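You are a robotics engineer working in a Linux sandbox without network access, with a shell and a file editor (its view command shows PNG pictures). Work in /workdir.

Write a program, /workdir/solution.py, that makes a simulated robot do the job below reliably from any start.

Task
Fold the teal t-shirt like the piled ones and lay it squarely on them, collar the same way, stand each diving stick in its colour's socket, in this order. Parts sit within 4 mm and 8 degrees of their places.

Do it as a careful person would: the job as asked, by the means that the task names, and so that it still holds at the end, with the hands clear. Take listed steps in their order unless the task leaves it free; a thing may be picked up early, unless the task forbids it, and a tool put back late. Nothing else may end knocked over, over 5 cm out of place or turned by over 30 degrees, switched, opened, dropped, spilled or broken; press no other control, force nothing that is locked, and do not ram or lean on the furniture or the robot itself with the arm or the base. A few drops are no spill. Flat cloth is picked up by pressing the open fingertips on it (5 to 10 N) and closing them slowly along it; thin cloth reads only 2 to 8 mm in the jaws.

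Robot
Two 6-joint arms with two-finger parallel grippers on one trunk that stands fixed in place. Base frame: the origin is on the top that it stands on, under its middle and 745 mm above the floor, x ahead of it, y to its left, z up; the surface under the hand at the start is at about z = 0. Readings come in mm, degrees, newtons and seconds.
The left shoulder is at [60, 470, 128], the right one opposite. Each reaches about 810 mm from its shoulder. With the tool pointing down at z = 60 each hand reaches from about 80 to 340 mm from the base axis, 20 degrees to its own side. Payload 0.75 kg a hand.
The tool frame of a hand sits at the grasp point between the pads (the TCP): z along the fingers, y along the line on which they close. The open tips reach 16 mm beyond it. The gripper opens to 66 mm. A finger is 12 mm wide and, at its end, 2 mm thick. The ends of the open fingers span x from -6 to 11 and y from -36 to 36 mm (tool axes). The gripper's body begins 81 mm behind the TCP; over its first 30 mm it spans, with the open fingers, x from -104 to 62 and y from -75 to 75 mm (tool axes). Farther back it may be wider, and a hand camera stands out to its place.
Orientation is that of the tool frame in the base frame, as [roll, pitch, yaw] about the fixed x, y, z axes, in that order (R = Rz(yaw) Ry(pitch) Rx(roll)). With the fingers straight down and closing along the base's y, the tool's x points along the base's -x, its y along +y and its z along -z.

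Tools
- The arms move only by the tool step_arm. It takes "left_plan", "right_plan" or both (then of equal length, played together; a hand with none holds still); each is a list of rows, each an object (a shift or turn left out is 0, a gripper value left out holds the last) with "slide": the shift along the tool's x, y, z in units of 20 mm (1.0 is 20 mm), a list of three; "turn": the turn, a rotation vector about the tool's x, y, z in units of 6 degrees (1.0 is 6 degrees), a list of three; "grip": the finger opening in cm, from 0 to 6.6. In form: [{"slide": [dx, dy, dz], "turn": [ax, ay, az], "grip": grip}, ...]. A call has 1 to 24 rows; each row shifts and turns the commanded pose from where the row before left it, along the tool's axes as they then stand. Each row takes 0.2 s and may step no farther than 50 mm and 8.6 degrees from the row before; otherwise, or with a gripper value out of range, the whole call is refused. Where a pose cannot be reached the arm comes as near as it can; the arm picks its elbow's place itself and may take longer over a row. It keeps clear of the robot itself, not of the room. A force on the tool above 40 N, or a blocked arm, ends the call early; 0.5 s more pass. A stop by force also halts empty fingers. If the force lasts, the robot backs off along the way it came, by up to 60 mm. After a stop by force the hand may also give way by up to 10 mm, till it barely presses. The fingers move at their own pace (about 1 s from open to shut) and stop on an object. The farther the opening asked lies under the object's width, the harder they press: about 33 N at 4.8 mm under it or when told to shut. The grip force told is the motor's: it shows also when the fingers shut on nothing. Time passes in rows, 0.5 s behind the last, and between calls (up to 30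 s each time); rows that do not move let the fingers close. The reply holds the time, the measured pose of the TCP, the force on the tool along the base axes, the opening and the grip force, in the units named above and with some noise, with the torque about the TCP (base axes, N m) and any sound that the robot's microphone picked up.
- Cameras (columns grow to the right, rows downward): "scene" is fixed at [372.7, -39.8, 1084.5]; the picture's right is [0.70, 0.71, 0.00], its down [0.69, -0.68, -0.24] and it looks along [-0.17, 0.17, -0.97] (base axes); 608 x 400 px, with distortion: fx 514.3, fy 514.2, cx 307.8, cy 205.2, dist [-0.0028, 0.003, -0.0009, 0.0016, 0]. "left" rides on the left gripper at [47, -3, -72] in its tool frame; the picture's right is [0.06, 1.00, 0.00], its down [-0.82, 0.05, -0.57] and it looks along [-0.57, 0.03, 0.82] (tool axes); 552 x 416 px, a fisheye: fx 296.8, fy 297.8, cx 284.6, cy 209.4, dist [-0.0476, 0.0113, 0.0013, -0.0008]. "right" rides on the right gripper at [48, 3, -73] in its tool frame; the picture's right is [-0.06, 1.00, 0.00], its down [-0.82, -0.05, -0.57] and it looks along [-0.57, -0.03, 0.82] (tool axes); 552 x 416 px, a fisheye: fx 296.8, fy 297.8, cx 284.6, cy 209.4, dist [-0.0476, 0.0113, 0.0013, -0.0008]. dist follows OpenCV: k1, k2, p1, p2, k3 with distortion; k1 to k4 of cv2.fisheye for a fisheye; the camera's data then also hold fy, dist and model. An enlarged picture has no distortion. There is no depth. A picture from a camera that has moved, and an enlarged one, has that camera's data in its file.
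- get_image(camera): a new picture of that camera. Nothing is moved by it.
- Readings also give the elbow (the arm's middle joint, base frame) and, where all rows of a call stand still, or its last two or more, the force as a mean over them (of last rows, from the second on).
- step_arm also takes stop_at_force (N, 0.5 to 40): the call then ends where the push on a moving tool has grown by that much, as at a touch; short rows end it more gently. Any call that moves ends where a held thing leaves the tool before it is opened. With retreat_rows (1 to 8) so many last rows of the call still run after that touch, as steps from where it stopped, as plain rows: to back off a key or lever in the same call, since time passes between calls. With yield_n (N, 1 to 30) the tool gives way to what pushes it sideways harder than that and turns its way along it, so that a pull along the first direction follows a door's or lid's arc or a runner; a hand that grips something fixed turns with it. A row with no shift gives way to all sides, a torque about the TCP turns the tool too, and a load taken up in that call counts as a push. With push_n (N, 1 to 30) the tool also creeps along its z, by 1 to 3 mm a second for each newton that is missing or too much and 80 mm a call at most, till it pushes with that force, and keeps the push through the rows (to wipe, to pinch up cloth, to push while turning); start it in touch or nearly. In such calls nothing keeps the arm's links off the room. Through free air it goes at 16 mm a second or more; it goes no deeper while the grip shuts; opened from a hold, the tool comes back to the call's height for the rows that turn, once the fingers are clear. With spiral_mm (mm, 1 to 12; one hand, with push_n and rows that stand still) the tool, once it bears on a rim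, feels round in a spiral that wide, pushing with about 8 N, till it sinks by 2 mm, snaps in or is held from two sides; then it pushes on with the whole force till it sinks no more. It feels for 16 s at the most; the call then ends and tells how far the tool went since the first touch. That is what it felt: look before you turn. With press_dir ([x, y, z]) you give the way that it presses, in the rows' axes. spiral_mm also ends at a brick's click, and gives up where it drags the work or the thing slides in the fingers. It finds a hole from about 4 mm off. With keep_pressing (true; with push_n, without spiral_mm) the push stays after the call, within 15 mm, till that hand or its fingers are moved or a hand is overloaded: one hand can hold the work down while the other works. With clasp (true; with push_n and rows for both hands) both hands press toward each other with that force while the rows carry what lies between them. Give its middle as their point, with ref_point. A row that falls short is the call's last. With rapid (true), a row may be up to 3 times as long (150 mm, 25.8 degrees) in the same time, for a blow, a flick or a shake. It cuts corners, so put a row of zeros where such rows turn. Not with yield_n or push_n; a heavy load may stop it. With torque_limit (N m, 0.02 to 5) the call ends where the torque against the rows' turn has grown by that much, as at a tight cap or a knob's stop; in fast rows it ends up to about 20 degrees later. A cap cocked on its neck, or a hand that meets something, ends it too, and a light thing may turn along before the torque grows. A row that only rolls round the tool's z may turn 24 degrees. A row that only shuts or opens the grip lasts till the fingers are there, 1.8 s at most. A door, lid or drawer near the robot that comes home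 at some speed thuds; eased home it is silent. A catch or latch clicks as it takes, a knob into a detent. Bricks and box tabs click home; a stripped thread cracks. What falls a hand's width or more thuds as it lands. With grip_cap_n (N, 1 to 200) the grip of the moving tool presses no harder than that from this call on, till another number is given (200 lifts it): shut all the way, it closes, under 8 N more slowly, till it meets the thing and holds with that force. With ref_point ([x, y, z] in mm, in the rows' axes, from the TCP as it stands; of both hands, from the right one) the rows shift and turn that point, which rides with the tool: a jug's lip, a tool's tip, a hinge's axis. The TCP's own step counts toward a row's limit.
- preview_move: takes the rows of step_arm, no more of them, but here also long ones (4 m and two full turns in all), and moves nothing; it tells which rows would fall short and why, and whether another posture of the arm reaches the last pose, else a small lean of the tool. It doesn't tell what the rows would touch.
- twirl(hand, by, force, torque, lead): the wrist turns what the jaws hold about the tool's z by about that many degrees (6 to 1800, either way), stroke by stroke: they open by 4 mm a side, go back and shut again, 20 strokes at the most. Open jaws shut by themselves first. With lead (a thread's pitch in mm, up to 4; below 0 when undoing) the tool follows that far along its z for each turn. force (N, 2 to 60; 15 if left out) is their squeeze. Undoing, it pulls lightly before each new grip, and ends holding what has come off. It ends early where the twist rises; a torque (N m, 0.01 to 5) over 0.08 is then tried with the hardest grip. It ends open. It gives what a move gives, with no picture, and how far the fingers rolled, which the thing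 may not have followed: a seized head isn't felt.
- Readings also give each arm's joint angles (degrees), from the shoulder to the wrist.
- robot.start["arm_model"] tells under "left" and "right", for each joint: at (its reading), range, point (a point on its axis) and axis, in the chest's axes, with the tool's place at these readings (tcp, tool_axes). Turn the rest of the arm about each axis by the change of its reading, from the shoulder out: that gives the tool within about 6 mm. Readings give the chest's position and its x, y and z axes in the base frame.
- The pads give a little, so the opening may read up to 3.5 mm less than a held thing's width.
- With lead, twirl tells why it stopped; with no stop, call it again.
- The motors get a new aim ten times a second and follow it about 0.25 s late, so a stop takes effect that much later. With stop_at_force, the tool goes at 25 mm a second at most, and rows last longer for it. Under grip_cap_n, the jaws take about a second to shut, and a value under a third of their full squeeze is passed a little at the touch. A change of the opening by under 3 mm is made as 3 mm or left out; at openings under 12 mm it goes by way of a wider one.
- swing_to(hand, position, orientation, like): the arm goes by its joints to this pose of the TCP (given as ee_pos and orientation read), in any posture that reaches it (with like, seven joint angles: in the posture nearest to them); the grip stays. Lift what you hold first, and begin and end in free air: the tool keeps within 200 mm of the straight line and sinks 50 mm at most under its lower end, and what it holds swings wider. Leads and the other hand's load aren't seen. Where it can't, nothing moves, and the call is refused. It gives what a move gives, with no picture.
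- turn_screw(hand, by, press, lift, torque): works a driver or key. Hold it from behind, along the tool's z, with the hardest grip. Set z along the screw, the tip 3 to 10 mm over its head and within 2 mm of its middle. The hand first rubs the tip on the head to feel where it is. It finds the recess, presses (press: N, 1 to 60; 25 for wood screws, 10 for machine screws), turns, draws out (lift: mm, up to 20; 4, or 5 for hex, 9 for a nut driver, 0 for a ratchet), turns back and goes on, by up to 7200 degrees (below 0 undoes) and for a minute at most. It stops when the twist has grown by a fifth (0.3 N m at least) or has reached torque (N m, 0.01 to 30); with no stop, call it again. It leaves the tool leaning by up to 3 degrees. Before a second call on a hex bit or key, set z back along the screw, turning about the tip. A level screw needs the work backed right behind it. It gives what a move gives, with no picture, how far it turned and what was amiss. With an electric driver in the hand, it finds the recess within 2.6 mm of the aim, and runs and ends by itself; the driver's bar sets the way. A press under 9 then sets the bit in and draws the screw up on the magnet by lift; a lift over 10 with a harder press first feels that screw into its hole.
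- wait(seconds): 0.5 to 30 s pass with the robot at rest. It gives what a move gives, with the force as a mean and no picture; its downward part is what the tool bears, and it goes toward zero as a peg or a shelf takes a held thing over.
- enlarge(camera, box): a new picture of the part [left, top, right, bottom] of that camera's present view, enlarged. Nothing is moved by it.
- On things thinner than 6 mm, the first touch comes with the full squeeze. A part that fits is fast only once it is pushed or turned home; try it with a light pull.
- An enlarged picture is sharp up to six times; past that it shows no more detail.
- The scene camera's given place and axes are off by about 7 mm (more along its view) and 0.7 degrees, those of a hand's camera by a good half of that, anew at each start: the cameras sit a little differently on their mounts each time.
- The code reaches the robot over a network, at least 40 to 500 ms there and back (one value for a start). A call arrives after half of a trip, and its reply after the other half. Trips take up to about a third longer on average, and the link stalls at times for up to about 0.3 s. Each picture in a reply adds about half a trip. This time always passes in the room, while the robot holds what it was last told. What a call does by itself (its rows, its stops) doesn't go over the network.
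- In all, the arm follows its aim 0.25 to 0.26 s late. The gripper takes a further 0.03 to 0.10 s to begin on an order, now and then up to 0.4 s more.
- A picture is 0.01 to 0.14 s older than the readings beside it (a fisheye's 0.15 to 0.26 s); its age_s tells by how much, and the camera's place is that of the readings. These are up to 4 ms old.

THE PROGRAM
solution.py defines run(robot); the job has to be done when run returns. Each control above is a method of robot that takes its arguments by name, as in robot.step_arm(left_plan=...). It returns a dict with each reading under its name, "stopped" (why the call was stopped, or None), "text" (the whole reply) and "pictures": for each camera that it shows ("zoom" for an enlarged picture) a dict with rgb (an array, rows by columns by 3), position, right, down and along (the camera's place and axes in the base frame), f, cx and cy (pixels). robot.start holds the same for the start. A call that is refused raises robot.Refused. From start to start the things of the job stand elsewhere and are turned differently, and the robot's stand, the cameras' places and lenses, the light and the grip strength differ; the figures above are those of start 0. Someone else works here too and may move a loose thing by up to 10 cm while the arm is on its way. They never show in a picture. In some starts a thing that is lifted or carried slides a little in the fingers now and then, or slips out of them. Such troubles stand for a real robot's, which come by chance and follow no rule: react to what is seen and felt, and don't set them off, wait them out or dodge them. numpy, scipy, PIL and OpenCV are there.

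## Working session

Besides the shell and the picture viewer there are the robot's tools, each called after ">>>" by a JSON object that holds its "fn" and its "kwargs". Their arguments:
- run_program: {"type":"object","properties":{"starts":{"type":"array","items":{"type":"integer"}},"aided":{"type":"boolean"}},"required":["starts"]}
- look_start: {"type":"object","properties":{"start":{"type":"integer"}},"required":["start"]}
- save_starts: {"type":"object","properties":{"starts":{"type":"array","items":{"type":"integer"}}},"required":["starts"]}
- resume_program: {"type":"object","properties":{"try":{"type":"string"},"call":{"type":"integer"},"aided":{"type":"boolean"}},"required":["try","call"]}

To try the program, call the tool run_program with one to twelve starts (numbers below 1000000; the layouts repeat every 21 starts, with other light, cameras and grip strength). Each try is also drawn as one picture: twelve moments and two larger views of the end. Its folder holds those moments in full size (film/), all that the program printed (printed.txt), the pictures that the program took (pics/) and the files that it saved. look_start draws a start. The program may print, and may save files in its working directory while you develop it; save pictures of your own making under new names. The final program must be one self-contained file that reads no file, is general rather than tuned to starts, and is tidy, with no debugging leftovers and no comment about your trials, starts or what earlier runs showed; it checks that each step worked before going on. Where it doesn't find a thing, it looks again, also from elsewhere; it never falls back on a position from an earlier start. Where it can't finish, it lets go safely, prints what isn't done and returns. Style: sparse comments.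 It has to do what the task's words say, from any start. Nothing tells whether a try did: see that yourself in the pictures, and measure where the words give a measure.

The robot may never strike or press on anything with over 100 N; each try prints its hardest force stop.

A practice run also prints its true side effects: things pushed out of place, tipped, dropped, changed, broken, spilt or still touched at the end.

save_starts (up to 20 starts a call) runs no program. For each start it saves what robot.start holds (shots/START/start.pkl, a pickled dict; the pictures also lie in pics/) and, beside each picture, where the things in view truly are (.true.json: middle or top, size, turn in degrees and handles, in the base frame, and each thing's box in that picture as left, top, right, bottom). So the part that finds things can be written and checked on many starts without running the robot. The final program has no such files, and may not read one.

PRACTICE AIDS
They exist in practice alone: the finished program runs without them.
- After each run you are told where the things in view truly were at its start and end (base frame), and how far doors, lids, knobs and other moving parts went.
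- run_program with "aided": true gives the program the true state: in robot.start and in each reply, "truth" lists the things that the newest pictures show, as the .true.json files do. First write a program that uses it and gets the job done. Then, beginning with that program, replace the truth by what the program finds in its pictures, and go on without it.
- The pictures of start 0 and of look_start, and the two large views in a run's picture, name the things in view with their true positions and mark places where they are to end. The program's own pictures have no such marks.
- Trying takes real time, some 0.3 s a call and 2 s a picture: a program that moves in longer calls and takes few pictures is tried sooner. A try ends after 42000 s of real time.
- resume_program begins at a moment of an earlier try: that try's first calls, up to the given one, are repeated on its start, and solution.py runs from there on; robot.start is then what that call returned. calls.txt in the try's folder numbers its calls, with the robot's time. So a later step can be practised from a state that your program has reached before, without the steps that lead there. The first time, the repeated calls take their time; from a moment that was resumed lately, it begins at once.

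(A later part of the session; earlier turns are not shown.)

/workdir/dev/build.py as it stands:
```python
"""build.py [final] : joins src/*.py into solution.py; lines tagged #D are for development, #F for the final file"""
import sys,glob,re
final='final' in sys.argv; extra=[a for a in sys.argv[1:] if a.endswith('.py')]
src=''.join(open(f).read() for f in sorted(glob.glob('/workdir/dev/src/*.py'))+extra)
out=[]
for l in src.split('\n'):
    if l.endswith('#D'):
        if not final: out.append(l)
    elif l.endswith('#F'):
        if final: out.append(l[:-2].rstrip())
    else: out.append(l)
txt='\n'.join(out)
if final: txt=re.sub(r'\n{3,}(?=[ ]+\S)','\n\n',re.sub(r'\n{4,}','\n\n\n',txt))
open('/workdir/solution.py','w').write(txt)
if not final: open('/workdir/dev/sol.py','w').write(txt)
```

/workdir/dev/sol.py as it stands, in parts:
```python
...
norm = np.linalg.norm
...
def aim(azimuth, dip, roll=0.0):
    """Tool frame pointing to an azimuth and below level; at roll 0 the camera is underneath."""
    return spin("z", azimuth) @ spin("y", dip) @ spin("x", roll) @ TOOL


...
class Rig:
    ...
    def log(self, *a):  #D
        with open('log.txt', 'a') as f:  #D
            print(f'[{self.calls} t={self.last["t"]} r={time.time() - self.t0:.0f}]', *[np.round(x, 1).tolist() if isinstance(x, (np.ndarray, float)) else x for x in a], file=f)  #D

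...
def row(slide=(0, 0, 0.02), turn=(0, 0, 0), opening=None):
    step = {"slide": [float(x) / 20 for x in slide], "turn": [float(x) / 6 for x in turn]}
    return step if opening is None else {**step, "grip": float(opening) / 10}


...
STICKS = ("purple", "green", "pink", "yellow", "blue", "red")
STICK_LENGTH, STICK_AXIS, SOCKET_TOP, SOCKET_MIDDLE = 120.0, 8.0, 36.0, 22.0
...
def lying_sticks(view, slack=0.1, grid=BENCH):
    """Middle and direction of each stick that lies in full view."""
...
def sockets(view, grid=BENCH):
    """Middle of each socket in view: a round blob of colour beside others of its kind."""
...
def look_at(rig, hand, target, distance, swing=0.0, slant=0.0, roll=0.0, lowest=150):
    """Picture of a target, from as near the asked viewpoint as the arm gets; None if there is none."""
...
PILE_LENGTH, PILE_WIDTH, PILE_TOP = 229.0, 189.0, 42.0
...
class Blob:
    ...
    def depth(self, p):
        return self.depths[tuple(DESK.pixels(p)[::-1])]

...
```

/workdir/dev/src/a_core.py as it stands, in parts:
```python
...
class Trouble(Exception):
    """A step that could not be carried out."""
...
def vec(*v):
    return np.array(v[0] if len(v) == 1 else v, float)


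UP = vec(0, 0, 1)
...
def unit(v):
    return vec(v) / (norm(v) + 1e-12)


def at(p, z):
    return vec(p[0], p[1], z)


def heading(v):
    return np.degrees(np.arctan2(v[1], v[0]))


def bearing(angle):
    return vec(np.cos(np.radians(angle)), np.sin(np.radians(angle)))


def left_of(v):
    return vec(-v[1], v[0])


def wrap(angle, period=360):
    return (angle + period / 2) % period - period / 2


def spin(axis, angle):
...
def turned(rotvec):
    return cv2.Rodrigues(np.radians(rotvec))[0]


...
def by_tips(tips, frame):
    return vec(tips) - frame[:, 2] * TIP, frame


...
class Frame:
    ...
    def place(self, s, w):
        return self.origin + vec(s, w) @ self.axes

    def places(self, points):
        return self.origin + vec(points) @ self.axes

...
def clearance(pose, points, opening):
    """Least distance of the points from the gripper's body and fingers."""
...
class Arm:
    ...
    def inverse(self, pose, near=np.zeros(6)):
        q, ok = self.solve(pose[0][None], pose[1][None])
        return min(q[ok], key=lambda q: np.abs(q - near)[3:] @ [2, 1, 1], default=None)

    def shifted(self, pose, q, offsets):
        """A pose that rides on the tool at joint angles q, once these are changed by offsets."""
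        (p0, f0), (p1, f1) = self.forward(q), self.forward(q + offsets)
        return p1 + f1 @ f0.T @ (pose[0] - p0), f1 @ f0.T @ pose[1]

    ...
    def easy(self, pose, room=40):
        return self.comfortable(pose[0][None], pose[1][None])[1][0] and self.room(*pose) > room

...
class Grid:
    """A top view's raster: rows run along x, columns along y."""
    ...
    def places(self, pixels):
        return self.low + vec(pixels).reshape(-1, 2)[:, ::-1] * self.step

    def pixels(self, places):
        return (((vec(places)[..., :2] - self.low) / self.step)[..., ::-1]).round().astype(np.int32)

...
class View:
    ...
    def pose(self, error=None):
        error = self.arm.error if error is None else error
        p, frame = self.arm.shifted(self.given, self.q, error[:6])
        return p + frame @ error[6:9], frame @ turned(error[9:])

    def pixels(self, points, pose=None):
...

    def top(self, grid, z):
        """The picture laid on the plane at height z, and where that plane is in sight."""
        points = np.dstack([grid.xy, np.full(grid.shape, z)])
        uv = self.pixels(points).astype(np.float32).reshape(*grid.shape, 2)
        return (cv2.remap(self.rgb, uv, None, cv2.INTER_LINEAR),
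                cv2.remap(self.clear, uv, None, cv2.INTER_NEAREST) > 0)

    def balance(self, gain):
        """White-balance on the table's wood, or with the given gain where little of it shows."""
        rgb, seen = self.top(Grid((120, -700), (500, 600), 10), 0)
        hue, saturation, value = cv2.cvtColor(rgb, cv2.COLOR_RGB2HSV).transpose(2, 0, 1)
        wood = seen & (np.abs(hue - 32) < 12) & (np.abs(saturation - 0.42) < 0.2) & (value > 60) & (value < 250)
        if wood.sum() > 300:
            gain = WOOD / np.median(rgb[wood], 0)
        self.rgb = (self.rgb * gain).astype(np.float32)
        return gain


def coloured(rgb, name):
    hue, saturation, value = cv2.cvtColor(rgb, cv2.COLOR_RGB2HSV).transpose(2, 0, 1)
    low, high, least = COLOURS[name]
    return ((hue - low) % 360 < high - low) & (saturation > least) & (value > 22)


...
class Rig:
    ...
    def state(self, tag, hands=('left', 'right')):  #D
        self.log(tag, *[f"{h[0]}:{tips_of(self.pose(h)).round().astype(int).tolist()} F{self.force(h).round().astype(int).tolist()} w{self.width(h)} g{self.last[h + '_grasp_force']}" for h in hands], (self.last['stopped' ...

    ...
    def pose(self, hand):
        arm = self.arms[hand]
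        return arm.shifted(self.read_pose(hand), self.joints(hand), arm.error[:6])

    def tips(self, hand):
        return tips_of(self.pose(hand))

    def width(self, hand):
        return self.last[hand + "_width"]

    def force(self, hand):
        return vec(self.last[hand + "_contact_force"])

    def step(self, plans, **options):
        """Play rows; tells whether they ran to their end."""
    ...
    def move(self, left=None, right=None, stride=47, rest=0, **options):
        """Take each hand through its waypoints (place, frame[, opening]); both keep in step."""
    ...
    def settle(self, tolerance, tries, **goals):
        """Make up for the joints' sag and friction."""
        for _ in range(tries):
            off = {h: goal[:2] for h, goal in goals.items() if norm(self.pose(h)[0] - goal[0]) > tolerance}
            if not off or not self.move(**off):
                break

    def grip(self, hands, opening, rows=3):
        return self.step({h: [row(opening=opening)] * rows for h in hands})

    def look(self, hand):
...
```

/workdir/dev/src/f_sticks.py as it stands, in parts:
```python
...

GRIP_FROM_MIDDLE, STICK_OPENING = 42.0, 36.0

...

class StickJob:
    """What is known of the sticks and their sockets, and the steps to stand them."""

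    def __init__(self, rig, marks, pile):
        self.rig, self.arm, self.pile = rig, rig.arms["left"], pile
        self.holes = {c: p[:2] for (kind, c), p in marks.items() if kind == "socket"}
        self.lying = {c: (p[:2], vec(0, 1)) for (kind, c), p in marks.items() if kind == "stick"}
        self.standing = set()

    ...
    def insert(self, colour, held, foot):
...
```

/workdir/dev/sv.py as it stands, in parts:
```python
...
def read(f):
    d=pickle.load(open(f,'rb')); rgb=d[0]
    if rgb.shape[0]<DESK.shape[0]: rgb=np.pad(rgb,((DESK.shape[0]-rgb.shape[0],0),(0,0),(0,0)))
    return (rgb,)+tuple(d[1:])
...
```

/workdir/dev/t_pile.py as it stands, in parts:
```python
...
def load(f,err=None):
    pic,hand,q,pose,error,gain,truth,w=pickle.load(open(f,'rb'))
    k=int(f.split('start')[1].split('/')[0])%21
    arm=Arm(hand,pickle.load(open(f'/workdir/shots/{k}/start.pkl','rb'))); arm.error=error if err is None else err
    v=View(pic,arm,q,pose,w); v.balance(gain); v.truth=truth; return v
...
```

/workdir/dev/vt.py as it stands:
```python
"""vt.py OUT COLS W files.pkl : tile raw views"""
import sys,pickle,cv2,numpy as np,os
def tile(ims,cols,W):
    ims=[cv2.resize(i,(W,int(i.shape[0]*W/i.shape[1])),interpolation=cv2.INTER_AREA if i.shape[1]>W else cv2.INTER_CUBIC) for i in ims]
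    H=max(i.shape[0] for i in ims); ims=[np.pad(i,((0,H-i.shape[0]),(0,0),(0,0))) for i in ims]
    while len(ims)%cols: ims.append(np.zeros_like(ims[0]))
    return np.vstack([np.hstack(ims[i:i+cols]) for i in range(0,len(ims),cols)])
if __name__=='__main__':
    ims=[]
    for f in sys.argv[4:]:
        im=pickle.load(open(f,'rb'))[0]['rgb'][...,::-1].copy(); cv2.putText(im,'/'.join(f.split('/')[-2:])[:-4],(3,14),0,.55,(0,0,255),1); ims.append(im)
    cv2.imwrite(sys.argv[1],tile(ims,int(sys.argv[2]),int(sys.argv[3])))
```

View /workdir/dev/t.png

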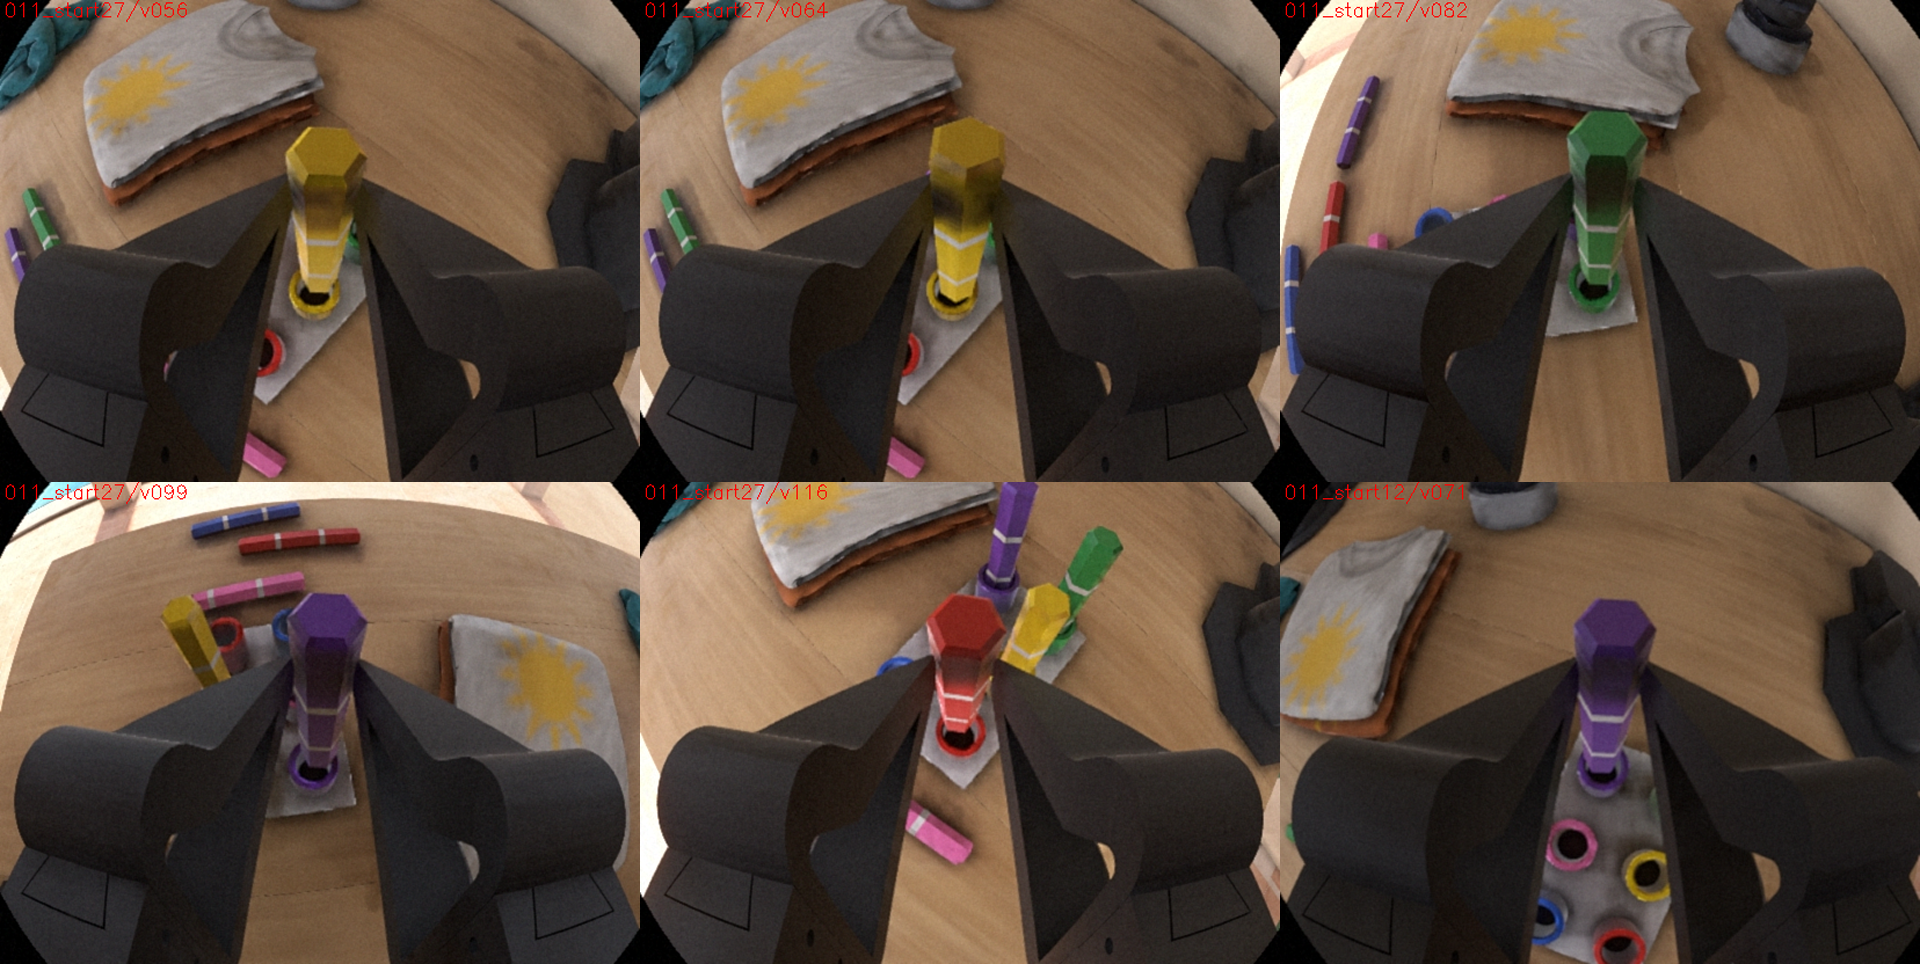

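```bash
cd /workdir
ls runs/011_start12/v*.pkl | sed 's/.*\///' | tr '\n' ' '; ls -d runs/011*; grep -E "high|true|pushed" runs/011_start12/log.txt | cut -c1-200; python dev/vt.py dev/t.png 3 640 runs/011_start27/v053.pkl runs/011_start27/v059.pkl runs/011_start27/v077.pkl runs/011_start27/v094.pkl runs/011_start27/v111.pkl runs/011_start27/v128.pkl
```

```text
v003.pkl v005.pkl v007.pkl v009.pkl v011.pkl v013.pkl v015.pkl v017.pkl v021.pkl v023.pkl v025.pkl v027.pkl v029.pkl v031.pkl v033.pkl v036.pkl v044.pkl v053.pkl v061.pkl v068.pkl v071.pkl v076.pkl v084.pkl v092.pkl runs/011_start0
runs/011_start12
runs/011_start17
runs/011_start20
runs/011_start27
runs/011_start3
[51 t=101.7 r=401] high l:[300, 268, 238] F[10, -2, 0] w0.0 g25.4 
[59 t=120.0 r=469] high l:[253, 267, 242] F[12, -5, 0] w0.0 g25.7 
[67 t=138.6 r=542] high l:[243, 215, 252] F[12, -6, 2] w17.6 g33.2 
[71 t=141.7 r=559]    true {'name': 'purple diving stick', 'centre': [244.0, 207.0, 109.0], 'size': [16.0, 19.0, 120.0], 'yaw': -160.0, 'tilt': 1, 'foot_top_z': [49.0, 169.0]} [245.1, 211.7]
[72 t=162.7 r=660] pushed [237.9, 207.5, -0.7] t: 162.7 left_ee_pos: [254.4, 206.6, 110.4] left_orientation: [178.1, -56.4, -153.4] left_contact_force: [6.9, 0.4, 10.7] left_mean force: [1.14, 0.47, 8
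[82 t=183.8 r=742] high l:[342, 254, 248] F[1, 0, 4] w0.0 g25.7 
[90 t=203.3 r=807] high l:[354, 214, 247] F[5, -1, 3] w0.0 g25.8 
```

View /workdir/dev/t.png

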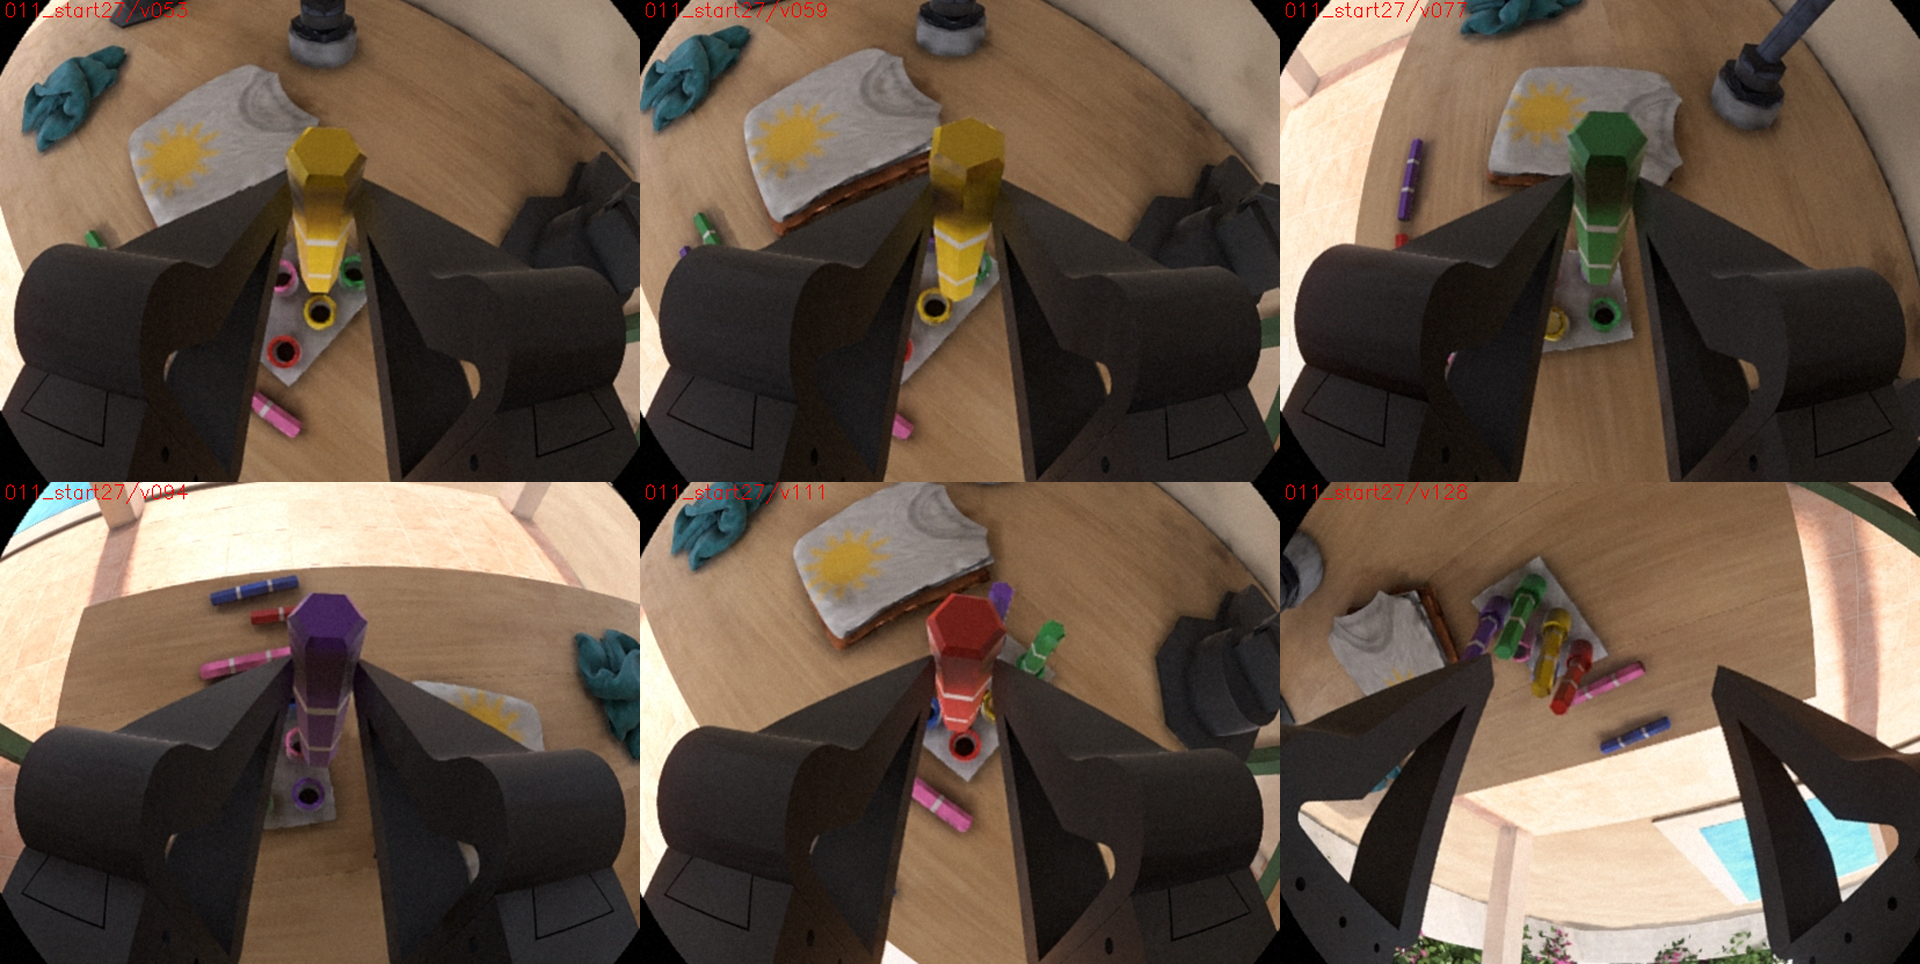

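```bash
cd /workdir/dev; python - <<'EOF'
p='src/a_core.py'; s=open(p).read()
old=s[s.index('    def top(self, grid, z):'):s.index('    def balance(')]
new='''    def sample(self, points):
        """The colours seen at a raster of places, and which of them are in sight."""
        uv = self.pixels(points).astype(np.float32).reshape(*points.shape[:2], 2)
        return (cv2.remap(self.rgb, uv, None, cv2.INTER_LINEAR),
                cv2.remap(self.clear, uv, None, cv2.INTER_NEAREST) > 0)

    def top(self, grid, z):
        return self.sample(np.dstack([grid.xy, np.full(grid.shape, z)]))

'''
s=s.replace(old,new)
s=s.replace('''def coloured(rgb, name):''','''def coloured(rgb, name, strictness=1.0):''').replace("(saturation > least) & (value > 22)","(saturation > least * strictness) & (value > 22)")
open(p,'w').write(s)
p='src/f_sticks.py'; s=open(p).read()
s=s.replace('''class StickJob:''','''def socket_mouth(view, colour, near):
    """Middle of the coloured ring round a socket's bore; None if no such ring is near."""
    grid = Grid(near - 45, near + 45, 0.5)
    mask = coloured(view.top(grid, SOCKET_TOP)[0], colour, 0.75).astype(np.float32)
    radius = np.hypot(*np.mgrid[-15:15.1:0.5, -15:15.1:0.5])
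    rim, bore = (radius > BORE) & (radius < BORE + 3), radius < BORE
    fit = cv2.filter2D(mask, -1, (rim / rim.sum() - bore / bore.sum()).astype(np.float32), borderType=cv2.BORDER_CONSTANT)
    socket_mouth.fit, socket_mouth.mask = fit.max(), mask  #D
    return grid.xy[fit > fit.max() - 0.04].mean(0) if fit.max() > 0.45 else None


def stick_in_hand(view, colour, foot, axis):
    """Foot and direction of the held stick, fitted to where its two ends show in the picture."""
    eye = view.pose()[0]
    across = unit(np.cross(axis, eye - foot))
    front = np.cross(across, axis)
    t, u = np.mgrid[-30:26:0.5, -24:24:0.5]
    rays = {}
    stick_in_hand.dbg = []  #D
    for height, sign in ((0, -1), (STICK_LENGTH, 1)):
        rim = foot + axis * height - sign * front * STICK_AXIS
        points = rim + sign * t[..., None] * axis + u[..., None] * across
        mask = coloured(view.sample(points)[0], colour, 0.75).astype(np.uint8)
        count, labels, stats, _ = cv2.connectedComponentsWithStats(cv2.morphologyEx(mask, cv2.MORPH_OPEN, np.ones((3, 9))))
        mask = labels == 1 + np.argmax(stats[1:, cv2.CC_STAT_AREA]) if count > 1 else labels < 0
        stick_in_hand.dbg.append((view.sample(points)[0], mask))  #D
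        rows = np.flatnonzero(mask.sum(1) > 14)
        if len(rows) > 16 and rows[-1] < len(t) - 2:
            end = t[rows[-1], 0]
            rays[height, sign] = unit(rim + sign * axis * end + across * u[mask & (abs(t - end + 7) < 5)].mean() - eye)
    basis, lever = vec(axis, front, across), STICK_LENGTH / 2 + GRIP_FROM_MIDDLE

    def placed(x):
        lean = unit(axis + x[3:] * (0.06, 0.035) @ basis[1:])
        return foot + axis * lever + x[:3] * (6, 2.5, 2) @ basis - lean * lever, lean

    def misses(x):
        end, lean = placed(x)
        return np.hstack([x] + [np.cross(end + lean * height - sign * front * STICK_AXIS - eye, ray) / 0.5
                                for (height, sign), ray in rays.items()])

    stick_in_hand.ends = list(rays)  #D
    return placed(least_squares(misses, np.zeros(5)).x)


class StickJob:''')
s=s.replace("GRIP_FROM_MIDDLE, STICK_OPENING = 42.0, 36.0","GRIP_FROM_MIDDLE, STICK_OPENING, BORE = 42.0, 36.0, 11.0")
open(p,'w').write(s)
EOF
python build.py; cat > t_stick.py <<'EOF'
import sys,glob,pickle,re; sys.path.insert(0,'/workdir/dev')
from sol import *
from vt import tile
from t_pile import load
SOCK={'purple':(-50,-25),'green':(-50,25),'pink':(0,-25),'yellow':(0,25),'blue':(50,-25),'red':(50,25)}
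ims=[]
for k,hi,lo,c in [(27,53,56,'yellow'),(27,59,64,'yellow'),(27,77,82,'green'),(27,94,99,'purple'),(27,111,116,'red'),(12,68,71,'purple')]:
    d=f'/workdir/runs/011_start{k}/'; vh,vl=load(d+f'v{hi:03d}.pkl'),load(d+f'v{lo:03d}.pkl')
    tool=lambda v,f:v.arm.shifted(pickle.load(open(d+f'v{f:03d}.pkl','rb'))[3],v.q,v.arm.error[:6])
    th,tl=tool(vh,hi),tool(vl,lo)
    L=open(d+'log.txt').read(); hole=vec(eval(re.search(rf'\[{lo} .*true .*\}} (\[.*\])',L)[1]))
    rel=tl[1].T@(at(hole,46)-tl[0]); ax=tl[1].T@UP
    foot,axis=stick_in_hand(vh,c,th[0]+th[1]@rel,th[1]@ax); m=socket_mouth(vh,c,hole)
    f2=tl[0]+tl[1]@th[1].T@(foot-th[0])
    T=vl.truth; st=T['diving stick stand']; S=vec(st['centre'][:2])+spin('z',wrap(st['yaw'],90))[:2,:2]@SOCK[c]; t=T[c+' diving stick']
    print(k,c,'fit',round(socket_mouth.fit,2),stick_in_hand.ends,'mouth-hole',None if m is None else (m-hole).round(1),'est',(f2[:2]-m).round(1),round(f2[2],1),'true',(t['centre'][:2]-S).round(1),t['foot_top_z'][0],'tilt',np.degrees(np.arccos((tl[1]@th[1].T@axis)[2])).round(1),t['tilt'],'cam dir',unit((vl.pose()[0]-f2)[:2]).round(1),st['yaw'])
    g=Grid(hole-45,hole+45,0.5); im=np.clip(vh.top(g,36)[0]*1.2,0,255).astype(np.uint8)[...,::-1].copy()
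    im=cv2.resize(im,None,fx=2,fy=2); cv2.circle(im,tuple(map(int,g.pixels(m)*2)),44,(255,255,255),1); ims.append(im)
    parts=[]
    for rgb,mask in stick_in_hand.dbg:
        a=np.clip(rgb*1.2,0,255).astype(np.uint8)[...,::-1].copy(); cv2.drawContours(a,cv2.findContours(mask.astype(np.uint8),0,1)[0],-1,(255,255,255)); parts.append(a)
    ims.append(np.hstack(parts))
cv2.imwrite('/workdir/dev/t.png',tile(ims[::2]+ims[1::2],6,300))
EOF
python t_stick.py
```

```text
27 yellow fit 0.67 [(120.0, 1)] mouth-hole [ 2.5 -1.8] est [-2.3  1.6] 47.9 true [-4. -1.] 47.0 tilt 0.3 1 cam dir [0.8 0.6] -180.0
27 yellow fit 0.71 [(0, -1), (120.0, 1)] mouth-hole [ 2.9 -1.9] est [-0.5  2.5] 48.6 true [-3.  1.] 49.0 tilt 1.6 3 cam dir [0.8 0.7] -180.0
27 green fit 0.62 [(0, -1), (120.0, 1)] mouth-hole [0.6 1.5] est [-3.  -2.9] 47.3 true [-2.2 -3.2] 47.0 tilt 0.9 1 cam dir [0.2 1. ] -178.0
27 purple fit 0.69 [(120.0, 1)] mouth-hole [1.  2.3] est [-1.1 -2.5] 48.0 true [ 2.1 -3.3] 49.0 tilt 0.3 0 cam dir [-1.   0.2] -178.0
27 red fit 0.49 [(0, -1), (120.0, 1)] mouth-hole [-0.7  2.4] est [-3.4  0.5] 48.1 true [-3.1 -5.7] 47.0 tilt 2.2 0 cam dir [0.9 0.5] -178.0
12 purple fit 0.7 [(0, -1), (120.0, 1)] mouth-hole [-0.6 -0.8] est [2.7 1.5] 49.0 true [-1. -3.] 49.0 tilt 1.6 1 cam dir [1.  0.3] -180.0
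```

View /workdir/dev/t.png

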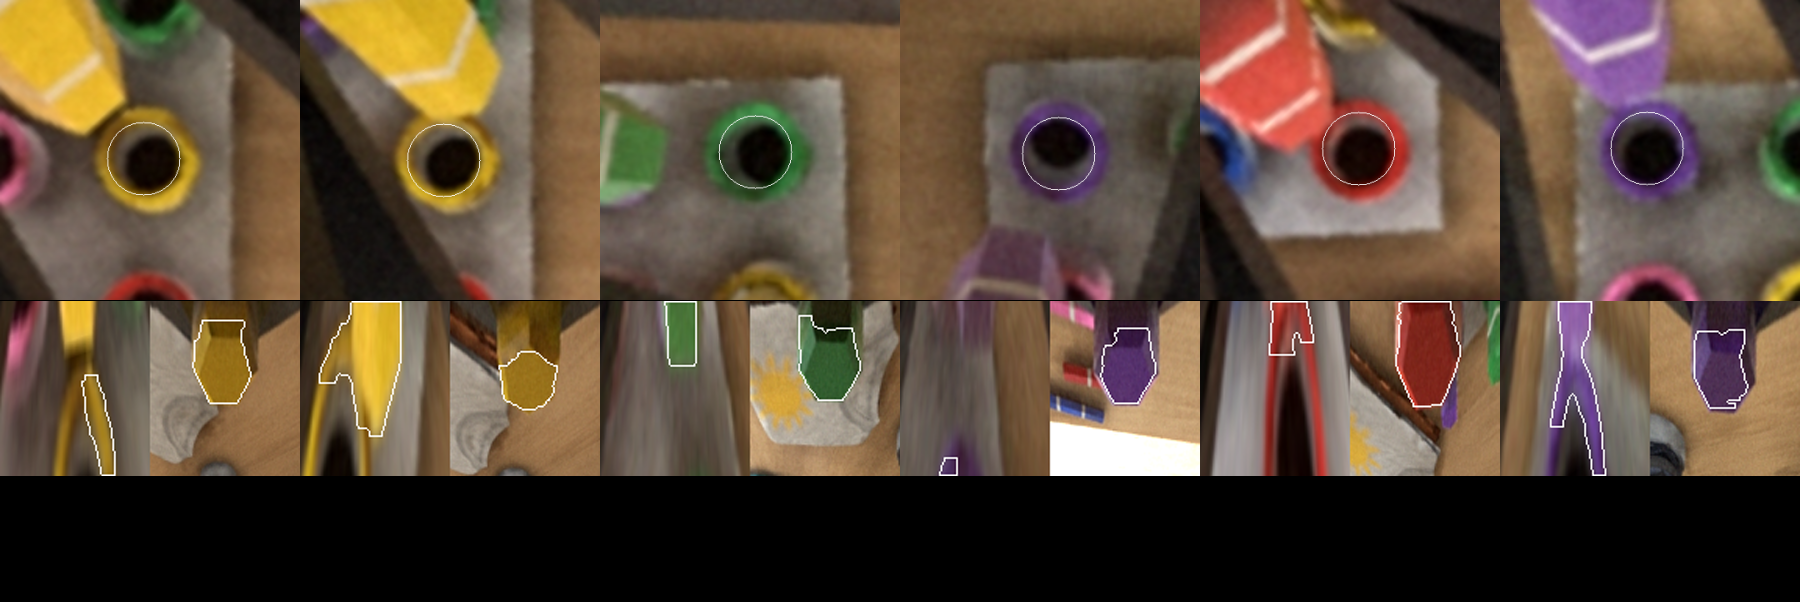

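```bash
cd /workdir/dev; cat > src/f_sticks.py <<'EOF'


# ---------------------------------------------------------------- standing the sticks

GRIP_FROM_MIDDLE, STICK_OPENING, BORE = 42.0, 36.0, 10.6


def column(p, top, radius):
    return [vec(*(p[:2] + radius * bearing(a)), z) for z in np.arange(top, 0, -18) for a in range(0, 360, 60)]


def socket_mouth(view, colour, near, radius=45):
    """Middle of the coloured ring round a socket's empty bore; None if no such ring is near."""
    grid = Grid(near - radius, near + radius, 0.5)
    mask = coloured(view.top(grid, SOCKET_TOP)[0], colour, 0.75).astype(np.float32)
    r = np.hypot(*np.mgrid[-20:20.1:0.5, -20:20.1:0.5])
    rim, bore, beyond = (r > BORE) & (r < BORE + 3), r < BORE, (r > 18) & (r < 20)
    kernel = rim / rim.sum() - bore / bore.sum() - 0.2 * beyond / beyond.sum()
    fit = cv2.filter2D(mask, -1, kernel.astype(np.float32), borderType=cv2.BORDER_CONSTANT)
    socket_mouth.fit = fit.max()  #D
    best = grid.xy.reshape(-1, 2)[fit.argmax()]
    return grid.xy[(fit > fit.max() - 0.04) & (norm(grid.xy - best, axis=2) < 5)].mean(0) if fit.max() > 0.42 else None


def end_of_stick(view, rim, outward):
    """Line of sight to the edge of a held stick's end, looked for round the place rim; None if it is not clear."""
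    eye = view.pose()[0]
    across = unit(np.cross(outward, rim - eye))
    ahead = unit(np.cross(rim - eye, across))
    t, u = np.mgrid[-15:11:0.25, -20:20:0.25]
    rgb = view.sample(rim + t[..., None] * ahead + u[..., None] * across)[0]
    own = np.median(rgb[(t < -7) & (abs(u) < 4)], 0)
    hsv, (hue, saturation, _) = cv2.cvtColor(rgb, cv2.COLOR_RGB2HSV), cv2.cvtColor(own[None, None], cv2.COLOR_RGB2HSV)[0, 0]
    mask = (abs(wrap(hsv[..., 0] - hue)) < 18 - 11 * saturation) & (hsv[..., 1] > 0.6 * saturation)
    mask = cv2.morphologyEx(cv2.medianBlur(mask.astype(np.uint8), 7), cv2.MORPH_CLOSE, np.ones((15, 1)))
    end_of_stick.dbg = (rgb, mask)  #D
    core = mask & (abs(u) < 14)
    gaps = np.flatnonzero((core.sum(1) < 20) & (t[:, 0] > -9))
    if saturation < 0.2 or not len(gaps) or t[gaps[0], 0] < -8:
        return None
    end = t[gaps[0], 0]
    return unit(rim + ahead * end + across * u[(core > 0) & (abs(t - end + 4) < 2)].mean() - eye)


def stick_in_hand(view, foot, axis):
    """Foot and direction of the held stick, fitted to where its two ends show in the picture."""
    eye = view.pose()[0]
    across = unit(np.cross(axis, eye - foot))
    basis, lever = vec(axis, np.cross(across, axis), across), STICK_LENGTH / 2 + GRIP_FROM_MIDDLE

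    def placed(x):
        lean = unit(axis + x[3:] * (0.06, 0.035) @ basis[1:])
        return foot + axis * lever + x[:3] * (6, 2.5, 2) @ basis - lean * lever, lean

    def rims(x):
        end, lean = placed(x)
        return end + basis[1] * STICK_AXIS, end + lean * STICK_LENGTH - basis[1] * STICK_AXIS

    rays = [end_of_stick(view, rim, axis * sign) for rim, sign in zip(rims(np.zeros(5)), (-1, 1))]
    stick_in_hand.ends = [ray is not None for ray in rays]  #D
    stick_in_hand.dbg = [(end_of_stick(view, rim, axis * sign), end_of_stick.dbg)[1] for rim, sign in zip(rims(np.zeros(5)), (-1, 1))]  #D
    fit = least_squares(lambda x: np.hstack([x] + [np.cross(rim - eye, ray) / 0.5 for rim, ray in zip(rims(x), rays)
                                                   if ray is not None]), np.zeros(5))
    return placed(fit.x)


class StickJob:
    """What is known of the sticks and their sockets, and the steps to stand them."""

    def __init__(self, rig, marks, pile):
        self.rig, self.arm, self.pile = rig, rig.arms["left"], pile
        self.holes = {c: p[:2] for (kind, c), p in marks.items() if kind == "socket"}
        self.lying = {c: (p[:2], vec(0, 1)) for (kind, c), p in marks.items() if kind == "stick"}
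        self.standing = set()

    def obstacles(self, but):
        points = column(self.arm.shoulder, 130, 75) + column(vec(0, 0), 500, 25)
        for colour, p in self.holes.items():
            points += column(p, SOCKET_TOP, 15) + (column(p, STICK_LENGTH + 6, 9) if colour in self.standing else [])
        for colour, (p, along) in self.lying.items():
            points += [at(p + along * s + left_of(along) * w, z) for s in range(-60, 61, 12)
                       for w, z in ((-9, 8), (0, 16), (9, 8)) if colour != but]
        if self.pile is not None:
            points += [at(self.pile.place(s, w), PILE_TOP + 30) for s in np.linspace(0, PILE_LENGTH, 9)
                       for w in np.linspace(-PILE_WIDTH / 2, PILE_WIDTH / 2, 7)]
        return vec(points)

    def note_sticks(self, view):
        lying = {c: stick for c, stick in lying_sticks(view).items() if c not in self.standing}
        self.lying.update(lying)
        return lying

    def note_sockets(self, seen):
        """The stand is rigid, so the sockets out of sight move with those that were seen."""
        both = [c for c in seen if c in self.holes]
        if both:
            old, new = (vec([places[c] for c in both]) @ (1, 1j) for places in (self.holes, seen))
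            twist = np.angle(np.vdot(old - old.mean(), new - new.mean())) if len(both) > 1 else 0.0
            for colour, p in self.holes.items():
                moved = (complex(*p) - old.mean()) * np.exp(1j * twist) + new.mean()
                self.holes[colour] = vec(moved.real, moved.imag)
        self.holes.update(seen)

    def mouths(self, view, radius):
        seen = {c: socket_mouth(view, c, self.holes.get(c, self.stand()), radius) for c in STICKS if c not in self.standing}
        return {c: p for c, p in seen.items() if p is not None}

    def stand(self):
        return np.mean(list(self.holes.values()), 0) if self.holes else vec(270, 350)

    def find_socket(self, colour):
        for roll, shift in ((0, (0, 0)), (60, (0, 0)), (0, (60, 0)), (0, (0, -110)), (0, (0, 110)), (0, (-60, 0))):
            view = look_at(self.rig, "left", at(self.holes.get(colour, self.stand()) + shift, SOCKET_TOP), 290,
                           roll=roll, lowest=200)
            seen = self.mouths(view, 150) if view is not None else {}
            self.note_sockets(seen)
            if colour in seen:
                return True
        return False

    def find_stick(self, colour):
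        """Look at a lying stick from above, searching the table if it is not where it was."""
        spots = [self.lying[colour][0]] * 2 if colour in self.lying else []
        spots += [self.stand() + (90, 0), (420, 330), (420, 130), (280, 520), (400, -30), (200, 250), (400, -200)]
        for i, spot in enumerate(spots):
            for _ in range(2):
                view = look_at(self.rig, "left", at(spot, STICK_AXIS), 270 if i < 2 else 340, roll=50 * (i == 1), lowest=180)
                if view is None or colour not in self.note_sticks(view):
                    break
                if norm(self.lying[colour][0] - spot) < 70:
                    return True
                spot = self.lying[colour][0]
        return False

    def upright(self, colour, held, foot, points):
        """Clearance and tool frame of the best way to stand the held stick in its socket."""
        best = (-np.inf, None)
        for azimuth in range(-180, 180, 10):
            frame = spin("z", azimuth) @ held
            low, high = ((at(self.holes[colour], z) - frame @ foot, frame) for z in (4, 150))
            if self.arm.easy(low, 10) and self.arm.easy(high, 10):
                q = self.arm.inverse(low)
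                score = min(clearance(low, points, STICK_OPENING), 20) - np.abs(q[[3, 5]]).sum() / 60
                best = max(best, (score, frame), key=lambda option: option[0])
        return best

    def plan(self, colour):
        """Grasp near one end with the fingers leaning along the stick, so that they lean when it stands too."""
        middle, along = self.lying[colour]
        points, options = self.obstacles(colour), []
        for top, dip in itertools.product((along, -along), (45, 55, 65, 75)):
            pose = by_tips(at(middle + top * (GRIP_FROM_MIDDLE - 5), 5), aim(heading(-top), dip))
            if self.arm.easy(pose, 10) and self.arm.easy((pose[0] + UP * 60, pose[1]), 10):
                foot = pose[1].T @ (at(middle - top * STICK_LENGTH / 2, STICK_AXIS) - pose[0])
                score, _ = self.upright(colour, aim(0, dip + 90), foot, points)
                options.append((min(score, clearance(pose, points, STICK_OPENING)) - (dip - 45) / 5, top, pose))
        self.rig.log('plan', colour, [round(o[0]) if np.isfinite(o[0]) else None for o in options])  #D
        best = max(options, key=lambda option: option[0], default=[-np.inf])
        return best[1:] if np.isfinite(best[0]) else None

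    def holding(self):
        return 10 < self.rig.width("left") < 24

    def pick(self, colour):
        """Returns the held stick's foot and direction in the tool's axes; None if it was not taken."""
        rig, plan = self.rig, self.plan(colour)
        if plan is None:
            return None
        top, (p, frame) = plan
        rig.move(left=[(at(p, 190), frame, STICK_OPENING), (p + UP * 14, frame)])
        rig.settle(2.5, 2, left=(p + UP * 14, frame))
        rig.state('over', ['left'])  #D
        for _ in range(3):
            rig.step({"left": [row()] * 7}, push_n=6, press_dir=(frame.T @ -UP).tolist())
            rig.state('touch', ['left'])  #D
            if rig.tips("left")[2] < 12:
                break
        rig.grip(["left"], 0, 1)
        rig.state('shut', ['left'])  #D
        p, frame = rig.pose("left")
        level = unit(np.cross(frame[:, 1], UP))
        axis = frame.T @ level * np.sign(level[:2] @ top)
        foot = frame.T @ (at(self.lying[colour][0] - top * STICK_LENGTH / 2, rig.tips("left")[2] + 1) - p) * [1, 0, 1]
        if not self.holding():
            rig.grip(["left"], STICK_OPENING, 1)
        rig.move(left=(at(p, 170), frame))
        rig.state('lifted', ['left'])  #D
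        return (foot, axis) if self.holding() else None

    def hover(self, colour, foot, axis):
        """Hold the stick upright beside its socket and see where both are. Returns the tool's frame, foot and axis."""
        rig = self.rig
        for _ in range(3):
            side = unit(np.cross(axis, (1, 0, 0)) if abs(axis[1]) > 0.9 else vec(0, 1, 0) - axis * axis[1])
            frame = self.upright(colour, vec(np.cross(side, axis), side, axis), foot, self.obstacles(colour))[1]
            if frame is None:
                break
            here, aside = rig.pose("left"), unit(frame[:2] @ (vec(-47, 0, 72) + foot)) * 17
            goal = at(self.holes[colour] + aside, 142) - frame @ foot, frame
            rig.move(left=[(at(here[0], max(here[0][2], 250)), here[1]), (goal[0] + UP * 15, frame), goal])
            rig.settle(4, 2, left=goal)
            rig.state('high', ['left'])  #D
            if not self.holding():
                break
            view, (p, now) = rig.look("left"), rig.pose("left")
            end, lean = stick_in_hand(view, p + now @ foot, now @ axis)
            rig.log('  in hand', end - p - now @ foot, np.degrees(norm(lean - now @ axis)), stick_in_hand.ends)  #D
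            foot, axis = now.T @ (end - p), now.T @ lean
            mouth = socket_mouth(view, colour, self.holes[colour])
            rig.log('  mouth', None if mouth is None else mouth - self.holes[colour], socket_mouth.fit)  #D
            if mouth is None:
                if not self.find_socket(colour):
                    break
                continue
            shift = norm(mouth - self.holes[colour])
            self.note_sockets({colour: mouth})
            if shift < 10:
                return turned(np.degrees(np.cross(frame @ axis, UP))) @ frame, foot, axis
        return None, foot, axis

    def insert(self, colour, foot, axis):
        rig = self.rig
        for _ in range(3):
            frame, foot, axis = self.hover(colour, foot, axis)
            if frame is None:
                break
            sight = frame @ (foot - (47, 0, -72))
            sight, across = sight / -sight[2], unit(np.cross(sight, UP))
            for shift in (0 * UP, 0 * UP, np.cross(across, UP) * 3, np.cross(across, UP) * -3, across * 3, across * -3):
                goal = at(self.holes[colour], SOCKET_TOP + 8) + shift - frame @ foot, frame
                rig.move(left=(goal[0] + UP * 6, frame))
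                rig.settle(1.0, 3, left=goal)
                self.log_hover(colour, goal, foot)  #D
                height = self.press(frame, foot, 7)
                if height < SOCKET_TOP - 9:
                    height = min(self.press(frame, foot, 12) for _ in range(1 + (height > 22)))
                if not self.holding():
                    return False
                if height < 17:
                    p, now = rig.pose("left")
                    rig.grip(["left"], STICK_OPENING, 1)
                    rig.move(left=[(p - now[:, 2] * 40 + UP * 10, now), (at(p - now[:, 2] * 50, 220), now)])
                    return True
                if height < SOCKET_TOP - 9:
                    break
                foot = foot + frame.T @ sight * np.clip(height - SOCKET_TOP, -8, 8)
            rig.move(left=(rig.pose("left")[0] + UP * 60, frame))
        self.lay_down(colour, foot, axis)
        return False

    def log_hover(self, colour, goal, foot):  #D
        rig = self.rig  #D
        if not rig.truth: return  #D
        rig.look('left')  #D
        SOCK = {'purple': (-50, -25), 'green': (-50, 25), 'pink': (0, -25), 'yellow': (0, 25), 'blue': (50, -25), 'red': (50, 25)}  #D
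        st, t = rig.truth['diving stick stand'], rig.truth[colour + ' diving stick']  #D
        p, now = rig.pose('left')  #D
        rig.log('  low', 'off', (p + now @ foot) - at(self.holes[colour], SOCKET_TOP), 'TRUE', t['centre'][:2] - vec(st['centre'][:2]) - spin('z', wrap(st['yaw'], 90))[:2, :2] @ SOCK[colour], t['foot_top_z'][0] - 36, 'tilt', t['tilt'], 'cam', unit((now @ (vec(47, 0, -72) - foot))[:2]))  #D

    def press(self, frame, foot, rows):
        """Press the held stick gently down; returns the height of its foot."""
        self.rig.step({"left": [row()] * rows}, push_n=5, press_dir=(frame.T @ -UP).tolist())
        p, now = self.rig.pose("left")
        self.rig.log('  pressed', (p + now @ foot)[2], self.rig.force('left'), self.rig.width('left'))  #D
        return (p + now @ foot)[2]

    def lay_down(self, colour, foot, axis):
        """Put a stick that is still in the hand back where it lay."""
        rig = self.rig
        plan = self.plan(colour) if self.holding() else None
        if plan is not None:
            p, frame = plan[1]
            here = rig.pose("left")
            rig.move(left=[(at(here[0], 260), here[1]), (at(p, 200), frame), (p + UP * 25, frame)])
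            rig.step({"left": [row()] * 12}, push_n=3, press_dir=(frame.T @ -UP).tolist())
            rig.grip(["left"], STICK_OPENING, 1)
            rig.move(left=(at(p, 190), frame))

    def check(self):
        """Forget the sticks whose tops do not show above their sockets."""
        unseen = set(self.standing)
        for roll in (0, 60, -60):
            view = look_at(self.rig, "left", at(self.stand(), 100), 230, roll=roll, lowest=220) if unseen else None
            for colour in list(unseen) if view is not None else []:
                rgb, _ = view.top(Grid(self.holes[colour] - 12, self.holes[colour] + 12, 1), STICK_LENGTH + 6)
                self.rig.log('check', colour, coloured(rgb, colour, 0.75).mean() * 100)  #D
                if coloured(rgb, colour, 0.75).mean() > 0.2:
                    unseen.remove(colour)
        self.standing -= unseen

    def run(self):
        for _ in range(4):
            for colour in ("pink", "yellow", "green", "purple", "red", "blue"):
                if colour in self.standing or (colour not in self.holes and not self.find_socket(colour)):
                    continue
                held = self.pick(colour) if self.find_stick(colour) else None
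                if held is not None and self.insert(colour, *held):
                    self.standing.add(colour)
                    self.lying.pop(colour)
            self.check()
            if len(self.standing) == len(STICKS):
                return
            if time.time() - self.rig.t0 > 8500: break  #D
        raise Trouble("not standing in their sockets: the " + ", ".join(set(STICKS) - self.standing) + " stick")
EOF
python build.py; sed -i 's/stick_in_hand(vh,c,/stick_in_hand(vh,/' t_stick.py; python t_stick.py
```

```text
27 yellow fit 0.69 [False, False] mouth-hole [ 2.5 -1.9] est [-2.5  1.9] 46.0 true [-4. -1.] 47.0 tilt 0.0 1 cam dir [0.8 0.6] -180.0
27 yellow fit 0.72 [True, True] mouth-hole [ 2.5 -2. ] est [1.6 2.5] 50.5 true [-3.  1.] 49.0 tilt 2.7 3 cam dir [0.7 0.7] -180.0
27 green fit 0.67 [True, False] mouth-hole [0.9 1.4] est [-3.2 -2.7] 46.4 true [-2.2 -3.2] 47.0 tilt 1.2 1 cam dir [0.2 1. ] -178.0
27 purple fit 0.75 [True, True] mouth-hole [1.2 2. ] est [ 1.9 -2.3] 48.2 true [ 2.1 -3.3] 49.0 tilt 1.3 0 cam dir [-1.   0.2] -178.0
27 red fit 0.49 [False, True] mouth-hole [-0.8  2.5] est [ 0.8 -2.5] 49.0 true [-3.1 -5.7] 47.0 tilt 0.5 0 cam dir [0.8 0.6] -178.0
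12 purple fit 0.72 [False, True] mouth-hole [-0.6 -1.1] est [0.7 0.9] 49.6 true [-1. -3.] 49.0 tilt 0.5 1 cam dir [1.  0.3] -180.0
```

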